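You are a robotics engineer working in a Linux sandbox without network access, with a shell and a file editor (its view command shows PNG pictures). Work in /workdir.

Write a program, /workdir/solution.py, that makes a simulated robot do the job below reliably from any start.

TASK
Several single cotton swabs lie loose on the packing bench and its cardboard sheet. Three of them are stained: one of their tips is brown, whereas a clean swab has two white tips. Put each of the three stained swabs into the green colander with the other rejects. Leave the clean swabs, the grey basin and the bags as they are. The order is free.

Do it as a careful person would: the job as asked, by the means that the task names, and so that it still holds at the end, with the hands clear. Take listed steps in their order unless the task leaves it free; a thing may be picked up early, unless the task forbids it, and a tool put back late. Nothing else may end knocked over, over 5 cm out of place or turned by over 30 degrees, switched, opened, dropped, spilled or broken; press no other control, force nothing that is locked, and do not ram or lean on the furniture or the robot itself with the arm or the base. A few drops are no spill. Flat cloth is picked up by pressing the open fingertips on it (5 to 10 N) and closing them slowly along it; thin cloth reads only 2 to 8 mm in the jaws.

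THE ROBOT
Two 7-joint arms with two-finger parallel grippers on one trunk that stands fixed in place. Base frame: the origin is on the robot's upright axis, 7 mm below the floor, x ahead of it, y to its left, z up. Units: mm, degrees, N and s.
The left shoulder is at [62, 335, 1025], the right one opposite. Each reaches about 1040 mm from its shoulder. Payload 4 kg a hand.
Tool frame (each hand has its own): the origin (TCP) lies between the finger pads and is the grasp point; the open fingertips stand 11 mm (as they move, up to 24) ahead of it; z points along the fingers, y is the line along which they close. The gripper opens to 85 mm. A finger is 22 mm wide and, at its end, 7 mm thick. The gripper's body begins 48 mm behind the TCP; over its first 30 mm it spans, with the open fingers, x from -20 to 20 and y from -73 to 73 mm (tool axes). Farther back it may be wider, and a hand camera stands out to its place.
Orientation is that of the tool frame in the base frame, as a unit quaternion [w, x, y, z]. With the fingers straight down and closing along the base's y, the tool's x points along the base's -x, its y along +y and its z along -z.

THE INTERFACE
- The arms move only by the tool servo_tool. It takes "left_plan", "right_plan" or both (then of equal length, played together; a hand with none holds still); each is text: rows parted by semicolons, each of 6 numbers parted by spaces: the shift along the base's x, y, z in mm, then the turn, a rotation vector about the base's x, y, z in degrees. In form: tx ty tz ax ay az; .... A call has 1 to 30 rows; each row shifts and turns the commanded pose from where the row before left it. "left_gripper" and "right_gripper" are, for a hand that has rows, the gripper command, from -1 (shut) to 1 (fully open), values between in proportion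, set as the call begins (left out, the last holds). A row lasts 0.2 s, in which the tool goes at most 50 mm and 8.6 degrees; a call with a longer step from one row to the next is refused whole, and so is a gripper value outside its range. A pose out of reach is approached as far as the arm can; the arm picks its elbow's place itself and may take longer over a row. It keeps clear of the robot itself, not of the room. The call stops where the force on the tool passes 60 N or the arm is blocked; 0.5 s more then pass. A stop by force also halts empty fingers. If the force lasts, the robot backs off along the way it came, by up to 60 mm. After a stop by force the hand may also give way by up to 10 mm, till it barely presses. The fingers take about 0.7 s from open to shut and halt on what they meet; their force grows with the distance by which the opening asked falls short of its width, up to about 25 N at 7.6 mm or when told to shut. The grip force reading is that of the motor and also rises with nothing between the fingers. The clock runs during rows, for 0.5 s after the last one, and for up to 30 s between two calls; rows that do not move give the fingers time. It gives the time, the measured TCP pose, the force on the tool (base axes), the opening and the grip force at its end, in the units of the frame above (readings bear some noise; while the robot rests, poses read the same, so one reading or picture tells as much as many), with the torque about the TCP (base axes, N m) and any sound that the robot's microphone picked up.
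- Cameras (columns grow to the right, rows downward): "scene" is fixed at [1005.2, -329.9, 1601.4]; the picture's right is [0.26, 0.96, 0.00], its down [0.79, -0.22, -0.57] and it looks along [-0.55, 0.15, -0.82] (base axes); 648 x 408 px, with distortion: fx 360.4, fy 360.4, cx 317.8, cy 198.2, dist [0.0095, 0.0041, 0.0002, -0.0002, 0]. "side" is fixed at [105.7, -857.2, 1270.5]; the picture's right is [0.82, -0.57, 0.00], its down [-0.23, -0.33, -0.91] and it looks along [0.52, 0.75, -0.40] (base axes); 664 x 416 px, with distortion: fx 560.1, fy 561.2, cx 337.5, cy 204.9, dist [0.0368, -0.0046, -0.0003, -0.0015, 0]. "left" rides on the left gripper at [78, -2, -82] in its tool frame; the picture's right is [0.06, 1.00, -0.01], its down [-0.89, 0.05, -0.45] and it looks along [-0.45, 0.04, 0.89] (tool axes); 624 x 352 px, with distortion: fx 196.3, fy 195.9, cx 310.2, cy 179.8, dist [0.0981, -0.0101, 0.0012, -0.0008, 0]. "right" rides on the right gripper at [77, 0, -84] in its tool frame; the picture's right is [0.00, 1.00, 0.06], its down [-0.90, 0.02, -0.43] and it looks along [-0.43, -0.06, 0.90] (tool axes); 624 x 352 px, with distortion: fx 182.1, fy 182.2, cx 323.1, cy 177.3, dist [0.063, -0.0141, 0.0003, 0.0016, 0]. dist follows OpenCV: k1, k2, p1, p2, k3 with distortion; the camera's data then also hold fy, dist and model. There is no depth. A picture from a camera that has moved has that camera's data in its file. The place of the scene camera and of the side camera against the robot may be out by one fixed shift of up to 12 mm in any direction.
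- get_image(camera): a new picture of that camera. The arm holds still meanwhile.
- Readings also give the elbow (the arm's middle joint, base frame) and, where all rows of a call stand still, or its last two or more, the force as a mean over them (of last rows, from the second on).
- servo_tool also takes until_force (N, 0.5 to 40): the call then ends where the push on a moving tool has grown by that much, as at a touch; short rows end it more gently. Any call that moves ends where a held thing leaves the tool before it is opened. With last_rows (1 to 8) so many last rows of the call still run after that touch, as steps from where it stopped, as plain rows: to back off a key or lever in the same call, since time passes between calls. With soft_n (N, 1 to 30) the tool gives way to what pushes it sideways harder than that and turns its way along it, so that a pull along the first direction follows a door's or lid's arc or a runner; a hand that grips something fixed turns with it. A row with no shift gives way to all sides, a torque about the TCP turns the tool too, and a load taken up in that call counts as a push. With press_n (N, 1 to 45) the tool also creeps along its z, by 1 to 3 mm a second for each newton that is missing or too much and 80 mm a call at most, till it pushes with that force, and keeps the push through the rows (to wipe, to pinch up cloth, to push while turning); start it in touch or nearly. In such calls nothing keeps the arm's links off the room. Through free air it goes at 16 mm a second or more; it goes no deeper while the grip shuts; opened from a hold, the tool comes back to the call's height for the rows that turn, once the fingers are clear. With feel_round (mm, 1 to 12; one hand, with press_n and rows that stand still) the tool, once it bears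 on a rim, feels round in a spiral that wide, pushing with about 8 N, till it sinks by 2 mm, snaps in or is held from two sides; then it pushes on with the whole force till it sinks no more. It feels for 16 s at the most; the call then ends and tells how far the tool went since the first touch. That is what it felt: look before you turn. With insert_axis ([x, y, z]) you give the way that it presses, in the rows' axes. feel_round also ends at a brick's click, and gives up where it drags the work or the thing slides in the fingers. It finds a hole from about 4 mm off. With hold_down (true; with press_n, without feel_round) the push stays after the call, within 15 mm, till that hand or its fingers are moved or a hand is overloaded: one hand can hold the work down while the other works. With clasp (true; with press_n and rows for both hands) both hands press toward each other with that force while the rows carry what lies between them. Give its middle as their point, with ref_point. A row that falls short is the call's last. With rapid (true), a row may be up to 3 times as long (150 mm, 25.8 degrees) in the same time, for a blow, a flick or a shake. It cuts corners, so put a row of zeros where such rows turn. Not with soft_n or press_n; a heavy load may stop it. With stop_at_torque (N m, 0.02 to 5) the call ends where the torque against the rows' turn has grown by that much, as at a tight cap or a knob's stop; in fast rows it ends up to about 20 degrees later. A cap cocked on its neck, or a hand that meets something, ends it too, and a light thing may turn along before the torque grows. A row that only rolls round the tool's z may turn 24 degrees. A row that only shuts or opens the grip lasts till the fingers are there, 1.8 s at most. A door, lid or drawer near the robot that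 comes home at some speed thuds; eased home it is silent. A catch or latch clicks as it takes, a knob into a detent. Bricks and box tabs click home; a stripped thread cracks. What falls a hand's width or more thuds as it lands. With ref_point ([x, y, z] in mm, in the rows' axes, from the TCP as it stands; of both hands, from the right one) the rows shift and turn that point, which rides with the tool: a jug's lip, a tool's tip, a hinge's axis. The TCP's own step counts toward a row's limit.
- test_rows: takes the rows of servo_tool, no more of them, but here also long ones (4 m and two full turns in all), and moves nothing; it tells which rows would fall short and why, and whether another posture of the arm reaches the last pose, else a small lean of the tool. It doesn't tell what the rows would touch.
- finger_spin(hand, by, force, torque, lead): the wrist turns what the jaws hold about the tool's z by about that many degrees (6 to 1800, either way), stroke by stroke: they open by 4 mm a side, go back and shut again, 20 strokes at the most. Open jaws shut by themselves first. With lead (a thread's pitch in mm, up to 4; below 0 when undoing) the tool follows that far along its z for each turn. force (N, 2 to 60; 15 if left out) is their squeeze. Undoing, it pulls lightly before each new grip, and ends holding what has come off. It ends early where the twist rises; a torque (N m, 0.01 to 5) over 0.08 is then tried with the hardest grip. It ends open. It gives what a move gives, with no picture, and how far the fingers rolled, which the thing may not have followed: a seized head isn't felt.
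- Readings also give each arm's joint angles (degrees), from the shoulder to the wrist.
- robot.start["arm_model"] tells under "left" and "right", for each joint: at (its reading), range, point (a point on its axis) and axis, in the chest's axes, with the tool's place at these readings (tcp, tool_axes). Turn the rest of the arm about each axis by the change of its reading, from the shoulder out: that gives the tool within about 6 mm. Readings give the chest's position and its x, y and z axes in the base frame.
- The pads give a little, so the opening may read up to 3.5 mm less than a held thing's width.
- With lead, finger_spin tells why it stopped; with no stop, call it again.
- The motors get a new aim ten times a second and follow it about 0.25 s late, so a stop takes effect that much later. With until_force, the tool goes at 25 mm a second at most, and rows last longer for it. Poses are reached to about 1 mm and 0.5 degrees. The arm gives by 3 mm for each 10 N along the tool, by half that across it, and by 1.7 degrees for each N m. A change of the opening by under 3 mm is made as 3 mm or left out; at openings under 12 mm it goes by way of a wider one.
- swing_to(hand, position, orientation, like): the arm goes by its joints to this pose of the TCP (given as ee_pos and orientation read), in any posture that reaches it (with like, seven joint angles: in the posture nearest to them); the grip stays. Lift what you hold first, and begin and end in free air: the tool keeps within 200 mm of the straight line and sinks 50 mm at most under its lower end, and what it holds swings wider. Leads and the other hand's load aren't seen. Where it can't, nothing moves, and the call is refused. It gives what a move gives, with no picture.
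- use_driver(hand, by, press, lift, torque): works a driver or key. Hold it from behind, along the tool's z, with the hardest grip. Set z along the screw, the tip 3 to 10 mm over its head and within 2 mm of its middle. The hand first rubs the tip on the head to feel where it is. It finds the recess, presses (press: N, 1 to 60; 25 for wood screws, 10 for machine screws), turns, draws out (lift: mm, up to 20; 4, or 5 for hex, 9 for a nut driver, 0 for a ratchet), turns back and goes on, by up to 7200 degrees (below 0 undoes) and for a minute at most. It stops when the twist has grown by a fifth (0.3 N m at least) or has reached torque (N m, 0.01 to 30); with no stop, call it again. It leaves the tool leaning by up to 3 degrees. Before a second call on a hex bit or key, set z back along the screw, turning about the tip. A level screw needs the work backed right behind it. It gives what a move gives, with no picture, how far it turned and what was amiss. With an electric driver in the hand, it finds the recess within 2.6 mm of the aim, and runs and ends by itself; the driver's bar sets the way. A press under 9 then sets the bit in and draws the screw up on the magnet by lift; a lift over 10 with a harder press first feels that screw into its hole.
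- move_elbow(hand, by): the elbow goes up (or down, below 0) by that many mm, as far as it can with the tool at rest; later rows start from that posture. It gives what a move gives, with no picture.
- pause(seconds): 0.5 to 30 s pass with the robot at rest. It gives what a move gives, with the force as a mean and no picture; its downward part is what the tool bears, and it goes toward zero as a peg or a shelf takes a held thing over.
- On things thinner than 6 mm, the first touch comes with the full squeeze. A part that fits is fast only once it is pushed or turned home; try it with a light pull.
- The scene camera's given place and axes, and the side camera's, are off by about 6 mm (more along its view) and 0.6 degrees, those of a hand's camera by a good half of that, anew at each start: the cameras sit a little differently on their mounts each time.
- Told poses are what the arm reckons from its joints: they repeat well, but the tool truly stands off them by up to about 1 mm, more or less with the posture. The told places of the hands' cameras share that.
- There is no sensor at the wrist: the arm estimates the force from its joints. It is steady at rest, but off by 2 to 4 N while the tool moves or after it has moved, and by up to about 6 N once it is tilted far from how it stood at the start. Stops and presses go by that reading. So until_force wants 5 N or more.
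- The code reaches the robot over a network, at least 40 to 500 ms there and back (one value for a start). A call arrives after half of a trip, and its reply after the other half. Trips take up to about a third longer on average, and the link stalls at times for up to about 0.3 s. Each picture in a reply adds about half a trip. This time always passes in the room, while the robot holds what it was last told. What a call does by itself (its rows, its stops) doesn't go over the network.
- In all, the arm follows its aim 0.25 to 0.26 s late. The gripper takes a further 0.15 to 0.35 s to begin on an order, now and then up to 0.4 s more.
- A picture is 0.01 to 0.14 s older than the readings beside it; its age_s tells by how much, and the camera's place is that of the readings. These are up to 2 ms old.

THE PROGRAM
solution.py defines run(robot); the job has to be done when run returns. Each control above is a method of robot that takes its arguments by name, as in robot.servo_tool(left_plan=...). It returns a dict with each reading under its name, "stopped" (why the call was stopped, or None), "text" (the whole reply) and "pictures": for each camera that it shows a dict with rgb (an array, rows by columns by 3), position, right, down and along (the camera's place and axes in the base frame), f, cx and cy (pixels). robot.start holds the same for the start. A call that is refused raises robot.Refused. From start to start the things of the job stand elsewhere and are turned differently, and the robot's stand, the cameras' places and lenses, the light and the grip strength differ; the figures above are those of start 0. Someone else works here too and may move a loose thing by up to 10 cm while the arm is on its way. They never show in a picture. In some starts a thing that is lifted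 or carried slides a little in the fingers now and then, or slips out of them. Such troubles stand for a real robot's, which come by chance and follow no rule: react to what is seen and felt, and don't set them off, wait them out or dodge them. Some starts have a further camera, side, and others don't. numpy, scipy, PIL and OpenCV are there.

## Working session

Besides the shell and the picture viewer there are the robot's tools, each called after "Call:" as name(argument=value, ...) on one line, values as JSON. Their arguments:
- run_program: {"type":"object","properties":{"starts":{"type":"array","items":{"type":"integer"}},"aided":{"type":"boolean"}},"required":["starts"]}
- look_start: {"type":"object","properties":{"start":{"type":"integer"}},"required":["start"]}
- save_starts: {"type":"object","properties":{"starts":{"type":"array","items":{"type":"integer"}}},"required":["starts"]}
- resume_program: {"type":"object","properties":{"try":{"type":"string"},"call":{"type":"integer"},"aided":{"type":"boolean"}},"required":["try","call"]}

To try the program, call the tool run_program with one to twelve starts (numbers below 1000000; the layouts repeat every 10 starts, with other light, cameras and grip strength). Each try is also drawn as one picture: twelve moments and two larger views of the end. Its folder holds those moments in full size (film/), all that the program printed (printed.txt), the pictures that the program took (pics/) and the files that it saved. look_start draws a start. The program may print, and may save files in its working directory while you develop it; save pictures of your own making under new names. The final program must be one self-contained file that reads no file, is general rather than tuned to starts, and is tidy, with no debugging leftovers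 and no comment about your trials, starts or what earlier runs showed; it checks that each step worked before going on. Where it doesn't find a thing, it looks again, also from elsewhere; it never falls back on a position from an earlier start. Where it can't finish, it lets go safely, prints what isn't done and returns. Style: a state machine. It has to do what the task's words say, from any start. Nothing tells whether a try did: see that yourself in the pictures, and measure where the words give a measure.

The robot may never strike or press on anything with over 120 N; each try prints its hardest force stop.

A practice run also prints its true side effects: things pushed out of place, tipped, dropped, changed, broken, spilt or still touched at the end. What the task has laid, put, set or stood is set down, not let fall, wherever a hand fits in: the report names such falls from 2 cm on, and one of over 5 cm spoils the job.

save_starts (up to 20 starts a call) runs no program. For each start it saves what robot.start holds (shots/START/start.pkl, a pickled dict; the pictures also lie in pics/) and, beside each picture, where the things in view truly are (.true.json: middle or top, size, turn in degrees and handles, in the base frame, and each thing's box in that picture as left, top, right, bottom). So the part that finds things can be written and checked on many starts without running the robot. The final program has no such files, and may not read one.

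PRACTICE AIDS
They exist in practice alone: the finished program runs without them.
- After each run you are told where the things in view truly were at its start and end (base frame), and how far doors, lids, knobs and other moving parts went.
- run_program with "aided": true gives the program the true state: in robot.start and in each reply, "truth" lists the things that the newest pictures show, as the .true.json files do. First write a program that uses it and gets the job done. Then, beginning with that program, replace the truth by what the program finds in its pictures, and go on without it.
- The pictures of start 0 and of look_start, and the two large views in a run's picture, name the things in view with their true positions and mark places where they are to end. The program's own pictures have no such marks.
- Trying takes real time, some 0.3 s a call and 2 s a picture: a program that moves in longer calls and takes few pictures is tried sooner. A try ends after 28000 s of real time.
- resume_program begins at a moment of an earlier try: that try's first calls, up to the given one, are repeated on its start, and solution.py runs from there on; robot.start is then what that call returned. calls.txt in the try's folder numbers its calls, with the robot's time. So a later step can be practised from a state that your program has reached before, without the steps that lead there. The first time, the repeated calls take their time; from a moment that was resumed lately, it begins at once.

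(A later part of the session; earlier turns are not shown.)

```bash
    tip: np.ndarray     # where a stick is pinched, at the height of the fingers' lowest edge
    yaw: float          # toward the camera's side
    pitch: float        # how far the hand leans back from the camera's side

    def axes(self):
        ahead, lean = heading(self.yaw), np.radians(self.pitch)
        return np.column_stack([np.cos(lean) * ahead + np.sin(lean) * UP, heading(self.yaw - 90),
                                np.sin(lean) * ahead - np.cos(lean) * UP])

    def tcp(self):
        slope = np.tan(np.radians(max(self.pitch, 1.0)))
        lead = (min(2 * FINGER_HALF, SWAB_RADIUS / slope) - SWAB_RADIUS * slope) / 2
        return self.tip - lead * heading(self.yaw) - self.axes() @ [-FINGER_HALF, 0, FINGERTIP]

    def wrist(self):
        return self.tcp() - WRIST * self.axes()[:, 2]

    def body(self):
        return self.tcp() + HAND_POINTS @ self.axes().T

    def shifted(self, shift):
        return replace(self, tip=self.tip + shift)

    def at(self, z):
        return replace(self, tip=at_height(self.tip, z))

    def toward(self, other, step, turn=7.0):
        """Poses from here (left out) to the other, at most so far apart."""
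        way = max(np.linalg.norm(other.tip - self.tip), np.linalg.norm(other.tcp() - self.tcp()))
        yaw, pitch = other.yaw - self.yaw, other.pitch - self.pitch
        count = int(np.ceil(max(way / step, np.hypot(yaw, pitch) / turn, 1)))
        return [Pose(self.tip + k * (other.tip - self.tip), self.yaw + k * yaw, self.pitch + k * pitch)
                for k in np.arange(1, count + 1) / count]


def plan_text(rows):
    return "; ".join(" ".join(f"{value:.3f}" for value in row) for row in rows)


class Arm:
    """One arm with its gripper and camera; keeps track of the commanded pose."""

    def __init__(self, robot, side):
        self.robot, self.side, self.reply = robot, side, robot.start
        chest = np.array(robot.start["chest axes"]).T
        self.shoulder = robot.start["chest position"] + chest @ robot.start["arm_model"][side]["point"][1]
        self.position, self.rotation = self.measured()
        self.camera_error = 0.0     # along the tool's y

    def reading(self, name):
        return self.reply[f"{self.side}_{name}"]

    def measured(self):
        w, x, y, z = self.reading("orientation")
        return np.array(self.reading("ee_pos"), float), Rotation.from_quat([x, y, z, w])

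    def pose(self):
        axes = self.rotation.as_matrix()
        pose = Pose(np.zeros(3), wrap(bearing(axes[:, 1]) + 90), np.degrees(np.arcsin(axes[2, 0])))
        return pose.shifted(self.position - pose.tcp())

    def stretch(self, pose):
        return np.linalg.norm(pose.wrist() - self.shoulder)

    def twist(self, pose):
        """About how far the last joint is from the middle of its range."""
        return abs(pose.yaw - bearing(pose.wrist() - self.shoulder))

    def note(self, reply):
        """Take in a reply; true if the hand is where it was sent."""
        self.reply = reply
        position, rotation = self.measured()
        arrived = (not reply["stopped"] and np.linalg.norm(position - self.position) < 6
                   and np.degrees((rotation * self.rotation.inv()).magnitude()) < 2.5)
        print('   ', reply['time'], self.side, arrived, position, (position - self.position).round(1), self.reading('width'), self.reading('ft_force'), [round(a) for a in self.reading('joint angles')], (reply['stopped'] or '')[:75], reply.get('sound', ''))  #DEV
        if not arrived:
            self.position, self.rotation = position, rotation
        return arrived

    def play(self, rows, opening=None, **options):
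        if opening is not None:
            options[f"{self.side}_gripper"] = opening / 42.5 - 1
        reply = self.robot.servo_tool(**{f"{self.side}_plan": plan_text(rows)}, **options)
        for row in rows:
            self.position = self.position + row[:3]
            self.rotation = Rotation.from_rotvec(row[3:], degrees=True) * self.rotation
        return self.note(reply)

    def follow(self, path, step=40.0, **options):
        """Go through the poses, so many mm a row; false if stopped or short of the end."""
        rows, last, position, rotation = [], self.pose(), self.position, self.rotation
        for goal in path:
            for pose in last.toward(goal, step):
                turned = Rotation.from_matrix(pose.axes())
                rows.append(np.r_[pose.tcp() - position, (turned * rotation.inv()).as_rotvec(degrees=True)])
                position, rotation = pose.tcp(), turned
            last = goal
        rows = [part for row in rows for part in self.within_limits(row)]
        return all(self.play(rows[first:first + 30], **options) for first in range(0, len(rows), 30))

    @staticmethod
    def within_limits(row):
        count = int(np.ceil(max(np.linalg.norm(row[:3]) / 48, np.linalg.norm(row[3:]) / 8.3, 1)))
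        return [row / count] * count

    def feel_down(self, z, force=7.0):
        """Sink slowly, no lower than z; true if something was touched."""
        self.follow([self.pose().at(z)], step=2.0, until_force=force)
        return "force" in (self.reply["stopped"] or "")

    def grip(self, opening, press=0.0):
        """Set the fingers' opening, aiming so many mm lower meanwhile."""
        self.play([np.r_[-press * UP, 0, 0, 0]] + [np.zeros(6)] * 4, opening)

    def swing(self, pose, like):
        """Go to the pose by the joints, in the posture nearest to the given angles."""
        rotation = Rotation.from_matrix(pose.axes())
        x, y, z, w = map(float, rotation.as_quat())
        reply = self.robot.swing_to(hand=self.side, position=pose.tcp().tolist(),
                                    orientation=[w, x, y, z], like=like)
        self.position, self.rotation = pose.tcp(), rotation
        return self.note(reply)

    def shift_and_turn(self, position, turn):
        return self.play(self.within_limits(np.r_[position - self.position, turn * UP]))

    def look(self):
        """A view from the hand's camera, with the gripper masked out."""
        view = View(self.robot.get_image(camera=self.side)["pictures"][self.side])
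        position, rotation = self.measured()
        __import__('pickle').dump((view.__dict__, position, rotation, self.reading('width'), self.reply['time']), open('views.pkl', 'ab')) if False else print('    LOOK', list(position), self.reading('orientation'), self.reading('width'))  #DEV
        view.eye = view.eye - rotation.apply([0, self.camera_error, 0])
        inner = self.reading("width") / 2
        for side in (-1, 1):
            for box in ((-12, 13, side * (inner - 1), side * (inner + 11), -16, 26),
                        (-19, 21, side * (inner - 1), side * (inner + 36), -55, -14),
                        (-20, 22, side * inner, side * 72, -70, -35)):
                view.hide(position + rotation.apply(box_points(*box, 100)))
        return view

    def centre_camera(self, views):
        """Find the camera's sideways error from where the shut fingers show in the views, and correct them."""
        position, rotation = self.measured()
        lightest = np.max([view.colour.mean(-1) for view in views], 0)
        y, z = np.meshgrid(np.arange(-30, 30.1, 0.5), np.arange(-8, 15))
        face = np.stack([np.full_like(y, 7), y, z], -1)
        light = views[-1].read(position + face @ rotation.as_matrix().T, lightest)
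        dark = light < (np.percentile(light, 10) + np.percentile(light, 80)) / 2
        middles = [(y[0, row].min() + y[0, row].max()) / 2 for row in dark if row.any()]
        print('camera error', np.round(middles, 1))  #DEV
        if middles and abs(np.median(middles)) < 9:
            self.camera_error += np.median(middles)


E
cat > src/e_plan.py <<'E'
# ---------------------------------------------------------------- planning

CLEARANCE = 15.0        # kept between the travelling hand and the room
HUB = np.array([480.0, -200.0, 0.0])    # the hand can turn any way over this point


@dataclass
class Grasp:
    pose: Pose
    opening: float
    choice: tuple       # skew, pitch and shift along the swab


def eased(arm, room, pose, clearance=CLEARANCE):
    """The pose, raised over the things and drawn in till it is in reach and off the wall."""
    for _ in range(80):
        body = pose.body()
        if room.things_gap(body) < clearance:
            pose = pose.shifted(6 * UP)
        elif apart(HUB, pose.tip) > 10 and (room.wall_gap(body) < clearance or arm.stretch(pose) > STRETCH[1] + 4):
            pose = pose.shifted(6 * heading(bearing(HUB - pose.tip)))
        else:
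            break
    return pose


def route(arm, room, poses):
    """A path from the hand's pose by way of the poses that keeps off the room."""
    path, last = [], arm.pose()
    for pose in poses:
        path += last.toward(pose, 30.0)
        last = pose
    between = [eased(arm, room, pose) for pose in path[:-1]]
    return between + path[-1:]


def crowding(room, pose):
    """The cost of standing near the room's things; endless if the hand could touch them."""
    body = pose.body()
    gap = min(room.things_gap(body), room.wall_gap(body) - 5)
    return np.inf if gap < 5 else max(0.0, 30 - gap)


def plan_grasp(arm, room, swab, marks=(), failed=()):
    """The best way to pinch the swab's stick, or None.

    Both fingertips have to rest on the bench, so the hand only leans along the stick. Where
    that doesn't reach, the jaws are set askew: they turn the light swab as they shut.
    """
    best, grasp = np.inf, None
    outward = bearing(swab.middle - arm.shoulder)
    for skew, end, pitch in product((0, -15, 15, -30, 30, -45, 45, -60, 60), (0, 180), range(2, 48, 5)):
        yaw = outward + wrap(swab.yaw + end + skew - outward)
        for shift in (0, -7, 7, -13, 13):
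            pose = Pose(at_height(swab.middle + shift * heading(swab.yaw), room.bench), yaw, pitch)
            cost = (0.8 * abs(skew) + 0.3 * abs(pitch - 22) + 0.4 * abs(shift) + 0.05 * abs(yaw - outward)
                    + sum(12 * (s == skew) + 8 * (abs(p - pitch) < 10) + 8 * (a == shift) for s, p, a in failed))
            if cost >= best or arm.twist(pose) > 130 or not STRETCH[0] < arm.stretch(pose) < STRETCH[1]:
                continue
            cost += crowding(room, pose) + 0.15 * max(0.0, arm.stretch(pose) - STRETCH[1] + 25)
            span = 2 * min(FINGER_HALF, 2 + 3 / np.tan(np.radians(pitch))) * np.tan(np.radians(abs(skew)))
            for opening, aside, extra in ((20, 0, 0), (14, 0, 3), (14, -2.5, 6), (14, 2.5, 6)):
                placed = pose.shifted(aside * heading(yaw + 90))
                total = cost + extra + 4 * max(0.0, 5 - finger_room(placed, opening + span, marks))
                if total < best:
                    best, grasp = total, Grasp(placed, opening + span, (skew, pitch, shift))
    return grasp


def finger_room(pose, opening, marks):
    """How far the nearest mark lies outside the patch that the fingers sweep."""
    if len(marks) == 0:
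        return np.inf
    along = abs((marks - pose.tip) @ heading(pose.yaw)) - FINGER_HALF
    across = abs((marks - pose.tip) @ heading(pose.yaw + 90)) - opening / 2 - FINGER_THICK
    return np.maximum(along, across).min()


def plan_release(arm, room, pitch, aside):
    """A pose over the colander's middle that keeps the held swab level, at the rim's height."""
    top = room.colander.top
    outward = bearing(top - arm.shoulder)

    def cost(pose):
        return (0.1 * abs(pose.yaw - outward) + min(crowding(room, pose.shifted(30 * UP)), 100)
                + max(0.0, STRETCH[0] + 15 - arm.stretch(pose)))

    yaws = outward - np.arange(0, 100, 10)
    return min((Pose(top + aside * heading(yaw + 90), yaw, pitch) for yaw in yaws), key=cost)


def carry_poses(room, start, end):
    """Poses that lead low over the bench and round the basin, so that a lost swab can be taken again."""
    spots = [pose.tip for pose in start.toward(end, 25.0)]
    if room.basin:
        centre = room.basin.top
        first = bearing(start.tip - centre)
        sweep = wrap(bearing(end.tip - centre) - first)
        turns = [abs(wrap(bearing(spot - centre) - first)) for spot in spots]
        radii = np.maximum(apart(spots, centre), room.basin.radius + 55)
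        spots, last = [], 0.0
        for turn, radius in zip(turns, radii):
            parts = np.linspace(last, turn, int(abs(turn - last) // 11) + 2)[1:]
            spots += [centre + radius * heading(first + np.sign(sweep) * part) for part in parts]
            last = turn
    poses = []
    for number, spot in enumerate(spots, 1):
        share = min(1.0, 1.5 * number / len(spots))
        from_bowls = min(apart(spot, bowl.top) - bowl.radius for bowl in room.bowls())
        z = np.interp(from_bowls, [70, 150], [end.tip[2], start.tip[2]])
        poses.append(Pose(at_height(spot, z), start.yaw + share * (end.yaw - start.yaw), end.pitch))
    return [start.at(poses[0].tip[2])] + poses + [end]


E
cat > src/f_job.py <<'E'
# ---------------------------------------------------------------- the job

LOOK_PITCH = 26.0       # the hand's camera then looks straight down
OVERVIEW = Pose(np.array([450.0, -170.0, 975.0]), 25.0, LOOK_PITCH)
OVERVIEW_POSTURE = [23, 3, 0, 120, 0, 31, 0]
# Places to look from, as distance and bearing from the shoulder; together they cover the arm's reach.
SURVEY = [(440, 48), (640, 36), (690, 14), (670, -4), (480, 4), (370, 24)]
SEARCH = [(420, 58), (570, 52), (720, 38), (770, 20), (770, 2), (640, -6), (620, 14), (580, 32), (470, 12), (400, 34)]
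MAX_ROUNDS = 10         # of looking the bench over
MAX_INSPECTIONS = 40
MAX_MISSES = 6          # on one swab


class Job:
    """The state machine: each state is a method that returns the next one."""

    def __init__(self, robot):
        self.robot = robot
        self.arm = Arm(robot, "right")
        self.room = None
        self.empty_width = 0.0
        self.height_error = None    # bench as felt less bench as seen
        self.queue = []             # swabs that look stained
        self.dismissed = []         # swabs that a close look cleared, or that can't be taken
        self.misses = []            # (swab, choice) of grasps that failed
        self.target = self.grasp = self.release_pose = None
        self.doubted = False
        self.delivered = self.rounds = self.searches = self.inspections = 0
        self.left_over = 0

    def run(self):
        state = self.prepare
        while state:
            print('STATE', state.__name__)  #DEV
            try:
                state = state()
            except self.robot.Refused as refusal:
                print(f"A call was refused: {refusal}")
                state = {self.put_back: self.finish, self.finish: self.report}.get(state, self.put_back)

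    # ---- helpers

    def holding(self):
        return 0.7 < self.arm.reading("width") - self.empty_width < 7

    def bench(self):
        """The bench's height for the fingertips."""
        return self.room.bench + (self.height_error or 0.0)

    def travel(self, goal, **options):
        """Take the empty hand to a pose in free air, over everything on the bench."""
        arm, room = self.arm, self.room
        for height in (100, 160):
            start = arm.pose()
            by_way_of = [start.at(max(start.tip[2], room.bench + height)),
                         goal.at(max(goal.tip[2], room.bench + height))]
            near = apart(start.tip, goal.tip) < 80 and height == 100
            if arm.follow(route(arm, room, [goal] if near else by_way_of + [goal]), **options):
                return True
        return False

    def rise(self, height, **options):
        pose = self.arm.pose()
        return self.arm.follow([pose.at(max(pose.tip[2], self.bench() + height))], step=12.0, **options)

    def look_round(self, places, height, turn=0.0):
        views = []
        for distance, yaw in places:
            tip = at_height(self.arm.shoulder + distance * heading(yaw), self.room.bench + height)
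            self.travel(eased(self.arm, self.room, Pose(tip, yaw + turn, LOOK_PITCH), 30), opening=0)
            views.append(self.arm.look())
        return views

    def list_stained(self, sightings):
        found = stained_ones(sightings)
        for s in sightings: print('  seen', s.middle.round(), round(s.yaw), s.stained, s.plain, ' '.join(f'{k} {x:.2f}' for k, x in s.info.items()))  #DEV
        self.left_over = sum(swab.plain for swab in found)
        found = [swab for swab in found if not any(other.matches(swab) for other in self.dismissed)]
        plain = [swab for swab in found if swab.plain]
        self.queue = plain if plain or self.delivered >= STAINED_COUNT else found

    def missed(self):
        self.misses.append((self.target, self.grasp.choice))
        self.arm.grip(self.grasp.opening)
        self.rise(40)
        return self.inspect

    # ---- states

    def prepare(self):
        """Put the left hand out of the way and turn the right one's camera to the bench."""
        left = Arm(self.robot, "left")
        aside = at_height(left.shoulder + 380 * heading(20), max(left.position[2], 1060))
        if not left.shift_and_turn(aside, 20 - bearing(left.position - left.shoulder)):
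            left.shift_and_turn(aside, 0)
        try:
            arrived = self.arm.swing(OVERVIEW, OVERVIEW_POSTURE)
        except self.robot.Refused:
            print('swing refused')  #DEV
            arrived = False
        if not arrived:
            self.arm.shift_and_turn(OVERVIEW.tcp(), -self.arm.reading("joint angles")[6])
            if not self.arm.follow([OVERVIEW]):
                return self.report
        self.arm.play([np.zeros(6)] * 8, opening=0)
        self.empty_width = min(self.arm.reading("width"), 1.0)
        return self.measure_room

    def measure_room(self):
        """Find the colander from high up, then map the bench and its swabs from lower down."""
        for shift in ((0, 0, 0), (-30, 180, 0), (150, 100, 0), (150, -100, 0)):
            self.arm.follow([OVERVIEW.shifted(shift)])
            overview = self.arm.look()
            colander = find_colander([overview], overview.eye[2] - 330)
            if colander:
                break
        else:
            print("The green colander was not found.")
            return self.report
        self.room = Room(colander.top[2] - COLANDER_HEIGHT, colander)
        views = [overview] + self.look_round(SURVEY, 160)
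        self.arm.centre_camera(views)
        room = self.room = map_room(views, colander)
        sightings = [swab for view in views for swab in loose_swabs(view, room)]
        room.bench = bench_height(sightings, room.bench)
        print('ROOM', colander, room)  #DEV
        for swab in sightings:
            swab.middle = along_sight(swab.eye, swab.middle, room.bench + SWAB_RADIUS)
        self.list_stained(sightings)
        return self.choose if self.queue else self.search

    def survey(self):
        """Look the whole bench over for stained swabs that are still there."""
        self.rounds += 1
        views = self.look_round(SURVEY, 150)
        self.list_stained([swab for view in views for swab in loose_swabs(view, self.room)])
        if self.rounds >= MAX_ROUNDS or self.inspections >= MAX_INSPECTIONS:
            return self.finish
        if self.queue:
            return self.choose
        return self.finish if self.delivered >= STAINED_COUNT else self.search

    def search(self):
        """A swab is missing: look again from other places, lower down."""
        if self.searches >= 2:
            return self.finish
        self.searches += 1
        self.dismissed = []
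        views = self.look_round(SEARCH, 110, turn=25 * (self.searches - 1))
        self.list_stained([swab for view in views for swab in loose_swabs(view, self.room)])
        return self.choose if self.queue else self.search

    def choose(self):
        if not self.queue or self.inspections >= MAX_INSPECTIONS:
            return self.survey
        self.target = min(self.queue, key=lambda swab: apart(swab.middle, self.room.colander.top))
        self.queue.remove(self.target)
        self.doubted = False
        return self.inspect

    def inspect(self):
        """Look at the target from close by: is it there, is it stained, and how can it be taken?"""
        arm, room, expected = self.arm, self.room, self.target
        self.inspections += 1
        if self.inspections > MAX_INSPECTIONS:
            return self.survey
        grasp = plan_grasp(arm, room, expected)
        over = grasp.pose if grasp else Pose(expected.middle, bearing(expected.middle - arm.shoulder), LOOK_PITCH)
        hover = over.at(room.bench + 60).shifted(-(25 + 1.4 * over.pitch) * heading(over.yaw))
        self.travel(eased(arm, room, hover), opening=20)
        view = arm.look()
        swabs = loose_swabs(view, room)
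        for s in swabs: print('  near', s.middle.round(1), round(s.yaw), s.stained, s.plain, ' '.join(f'{k} {x:.2f}' for k, x in s.info.items()))  #DEV
        stained = [swab for swab in swabs if swab.plain or swab.stained and swab.matches(expected, 12)]
        if not stained:
            if any(swab.matches(expected) for swab in swabs) or not expected.plain:
                self.dismissed.append(expected)
            return self.choose
        self.target = min(stained, key=lambda swab: apart(swab.middle, expected.middle))
        self.queue = [swab for swab in self.queue if not swab.matches(self.target, 10)]
        if not self.target.matches(expected, 12):
            self.doubted = False
            return self.inspect
        failed = [choice for swab, choice in self.misses if apart(swab.middle, self.target.middle) < 25]
        self.grasp = plan_grasp(arm, room, self.target, ground_marks(view, self.target), failed[1:])
        print('  grasp', self.grasp, self.grasp and finger_room(self.grasp.pose, self.grasp.opening, ground_marks(view, self.target)))  #DEV
        if self.grasp is None or len(failed) >= MAX_MISSES:
            self.dismissed.append(self.target)
            return self.choose
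        return self.straddle

    def straddle(self):
        """Set the open fingers on the bench either side of the stick, and see that it still lies there."""
        arm, pose, swab = self.arm, self.grasp.pose, self.target
        above = pose.at(self.bench() + 40)
        if not (self.travel(above, opening=self.grasp.opening) and arm.follow([pose.at(self.bench() + 14)], 14.0)
                and arm.feel_down(self.bench() - 14)):
            return self.missed()
        view = arm.look()
        found = measure_swab(view, swab.middle, swab.yaw, slide=10)
        print('  between', found and ((found.middle - swab.middle).round(1), found.stained, found.info), 'touch', arm.pose().tip[2] - self.room.bench)  #DEV
        if not (found and found.matches(swab, 4.5)) and not self.doubted:
            self.doubted = True
            self.rise(40)
            return self.inspect
        return self.pinch

    def pinch(self):
        """Shut the fingers while they bear lightly on the bench, lift, and feel for the stick."""
        arm = self.arm
        felt = arm.pose().tip[2] - self.room.bench
        arm.grip(0, press=1.5)
        if not self.holding() or arm.reading("width") - self.empty_width > 3.6:
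            return self.missed()
        self.height_error = felt if self.height_error is None else min(self.height_error, felt)
        self.rise(30)
        return self.carry if self.holding() else self.missed()

    def carry(self):
        """Bring the swab over the colander."""
        arm, room = self.arm, self.room
        aside = (0, -9, 9)[self.delivered % 3]
        self.release_pose = plan_release(arm, room, self.grasp.pose.pitch, aside).shifted(self.height_error * UP)
        for _ in range(3):
            poses = carry_poses(room, arm.pose(), self.release_pose.shifted(25 * UP))
            arrived = arm.follow(route(arm, room, poses), step=35.0)
            if not self.holding():
                return self.lost
            if arrived:
                return self.aim
        return self.put_back

    def aim(self):
        """See that the colander stands under the hand; follow it if it has been moved."""
        arm, room = self.arm, self.room
        known, over = room.colander, arm.pose()
        for back, up in ((0, 0), (70, 50), (90, 150)):
            if up:
                arm.follow([over.shifted(up * UP - back * heading(over.yaw))], step=25.0)
            if not self.holding():
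                return self.lost
            rim = find_rim(arm.look(), known.top[2])
            print('  rim', rim, rim and rim.score)  #DEV
            if rim:
                room.colander = Drum(rim.top, known.radius)
                return self.lay if apart(rim.top, known.top) < 8 and not up else self.carry
        print("The green colander was not found again.")
        return self.put_back

    def lay(self):
        """Lower the swab to just over the heap, let go, and see that the fingers come up empty."""
        arm = self.arm
        if arm.feel_down(self.release_pose.tip[2] - 2, force=6.0):
            arm.follow([arm.pose().shifted(2 * UP)])
        if not self.holding():
            return self.lost
        rim = find_rim(arm.look(), self.room.colander.top[2])
        print('  rim', rim, rim and rim.score)  #DEV
        if rim and apart(rim.top, arm.pose().tip) > 25:
            arm.follow([self.release_pose.shifted(25 * UP)], step=12.0)
            return self.aim
        arm.grip(14)
        self.delivered += 1
        self.rise(110)
        return self.choose

    def lost(self):
        """The swab has left the fingers: look where it went."""
        pose = self.arm.pose()
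        if apart(pose.tip, self.room.colander.top) < self.room.colander.radius - SWAB_HALF:
            self.delivered += 1
        self.arm.grip(14)
        self.rise(110)
        return self.survey

    def put_back(self):
        """The job can't go on: set a held swab down where it was taken."""
        if self.grasp and self.holding():
            self.travel(self.grasp.pose.at(self.bench() + 40))
            self.arm.feel_down(self.bench() - 5)
            self.arm.grip(self.grasp.opening)
        return self.finish

    def finish(self):
        if self.room:
            self.rise(40)
            self.travel(OVERVIEW)
        return self.report

    def report(self):
        missing = max(STAINED_COUNT - self.delivered, self.left_over)
        if missing > 0:
            print(f"Not done: {missing} stained swab(s) could not be put into the colander.")
        else:
            print("Done: the stained swabs are in the colander, and none is left on the bench.")


def run(robot):
    Job(robot).run()
E
python3 - <<'E'
s=open('src/b_vision.py').read()
s=s.replace("abs(s + SWAB_TIP - 2) <= 3.5","abs(s + SWAB_TIP) <= 3.5")
s=s.replace("    tan = (stick","    dull = min(colours[abs(s + middle) <= 2, 10:13, 0].mean() for middle in range(26, 33))\n    tan = (stick")
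s=s.replace("dR=stick[0] - other[0]","dR=stick[0] - dull").replace("other[0] < stick[0] - 0.06","dull < stick[0] - 0.1").replace("0.12 < brown[0]","0.05 < brown[0]").replace("mean() < -0.12","mean() < -0.08")
s=s.replace("""        outline = cv2.convexHull(self.pixels(corners)).round().astype(np.int32)
""","""        pixels = self.pixels(corners)
        outline = cv2.convexHull(pixels[pixels[:, 1] > -100]).round().astype(np.int32)
""")
open('src/b_vision.py','w').write(s)
s=open('src/d_arm.py').read()
s=s.replace("box_points(*box, 100)","box_points(*box, 15)")
a=s.index("        __import__('pickle')"); b=s.index("print('    LOOK'")
s=s[:a]+"        "+s[b:]
s=s.replace("list(position)","position.tolist()")
open('src/d_arm.py','w').write(s)
E
cat > t2.py <<'E'
from tools import *
import time, dev as S
from scipy.spatial.transform import Rotation as Rot
np.set_printoptions(precision=1,suppress=True)
class Fake:
    def __init__(s,start): s.start=start
    def get_image(s,camera): return {'pictures':{camera:s.pic}}
def armview(st,arm,p):
    p0=st['pictures']['right']; A0=np.array([p0[k] for k in ('right','down','along')]).T; A=np.array([p[k] for k in ('right','down','along')]).T
    D=Rot.from_matrix(A@A0.T); q=st['right_orientation']; R=D*Rot.from_quat(q[1:]+q[:1])
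    pos=p['position']+D.apply(st['right_ee_pos']-p0['position']); q=R.as_quat()
    arm.reply=dict(arm.reply,right_ee_pos=pos.round(1),right_orientation=np.round([q[3],*q[:3]],4).tolist()); arm.robot.pic=p
    return arm.look()
if __name__=='__main__':
    st=load(1); arm=S.Arm(Fake(st),'right')
    V=[armview(st,arm,loadpic(f)) for f in sorted(glob.glob('runs/004_start1/pics/*right.png'))[1:7]]
    t=time.time(); c=S.find_colander(V[:1],V[0].eye[2]-330); print(c,time.time()-t)
    for v in V: r=S.find_rim(v,771); print(r,r and r.score)
    t=time.time(); room=S.map_room(V,c); print(room,time.time()-t)
    sg=[s for v in V for s in S.loose_swabs(v,room)]; print(S.bench_height(sg,0),len(sg),time.time()-t)
    for s in S.stained_ones(sg): t=time.time(); print(s.middle,s.plain,S.plan_grasp(arm,room,s),time.time()-t)
    st=load(3); arm=S.Arm(Fake(st),'right'); W=[]
    for n,w in [(18,26),(48,0),(52,0),(75,0),(79,0)]:
        arm.reply=dict(arm.reply,right_width=w); W.append(armview(st,arm,loadpic(f'runs/003_start3/pics/{n:03d}_right.png')))
    arm.centre_camera(W[1:])
    ims=[]
    for v in V[3:4]+W[:2]:
        im=(np.exp(v.colour)-8).round().astype(np.uint8); cs,_=cv2.findContours(1-v.clear,0,1); cv2.drawContours(im,cs,-1,(255,255,0)); ims.append(im)
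    montage(ims,3,'m.png')
E
python3 build.py && python3 t2.py | grep -v LOOK
```

```text
Drum(top=array([368.4,  20.3, 771. ]), radius=76.0) 0.2111964225769043
Drum(top=array([367.9,  19.6, 771. ]), radius=np.float64(76.0)) 0.8483984
Drum(top=array([368.3,  22.4, 771. ]), radius=np.float64(75.24000000000001)) 0.87846273
None None
None None
None None
None None
edge 847.88794 -49.0 -115.5
edge 634.25964 -139.0 -151.5
wall 0.6749999931866071 723.0
basin 0.91022366
Room(bench=np.float64(707.0911029548724), colander=Drum(top=array([367.3,  22.8, 765.1]), radius=np.float64(77.10296079775111)), basin=Drum(top=array([539.3, -29.2, 779.1]), radius=105.0), wall=Edge(point=array([ 754.5, -598.7,  707.1]), yaw=np.float64(-49.0)), posts=[Drum(top=array([584. , 252.3, 777.1]), radius=20.0), Drum(top=array([771.4, -37.6, 785.1]), radius=20.0)], edges=[Edge(point=array([280.1, -53. , 707.1]), yaw=np.float64(-49.0)), Edge(point=array([267.9, 137.1, 707.1]), yaw=np.float64(-139.0))]) 1.9788792133331299
712.4995326905116 26 7.573692798614502
[ 564.4 -303.7  709.6] True Grasp(pose=Pose(tip=array([ 564.4, -303.7,  707.1]), yaw=np.float64(77.0), pitch=22), opening=np.float64(20.0), choice=(0, 22, 0)) 0.007203340530395508
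[ 806.1 -423.1  709.6] True Grasp(pose=Pose(tip=array([ 806.1, -423.1,  707.1]), yaw=np.float64(15.999999999999988), pitch=22), opening=np.float64(20.0), choice=(0, 22, 0)) 0.006383419036865234
[ 759.4 -241.4  709.6] True Grasp(pose=Pose(tip=array([ 759.4, -241.4,  707.1]), yaw=np.float64(22.000000000000004), pitch=22), opening=np.float64(20.0), choice=(0, 22, 0)) 0.008162975311279297
[ 555.2 -298.8  709.6] False Grasp(pose=Pose(tip=array([ 555.2, -298.8,  707.1]), yaw=np.float64(77.00000000000001), pitch=22), opening=np.float64(20.0), choice=(0, 22, 0)) 0.007097005844116211
camera error [3.  3.  3.  3.  3.  3.  3.  3.  3.  3.  3.  3.  3.  3.  3.  3.2 3.  3.
 3.2 3.  3.  3.  3. ]
```

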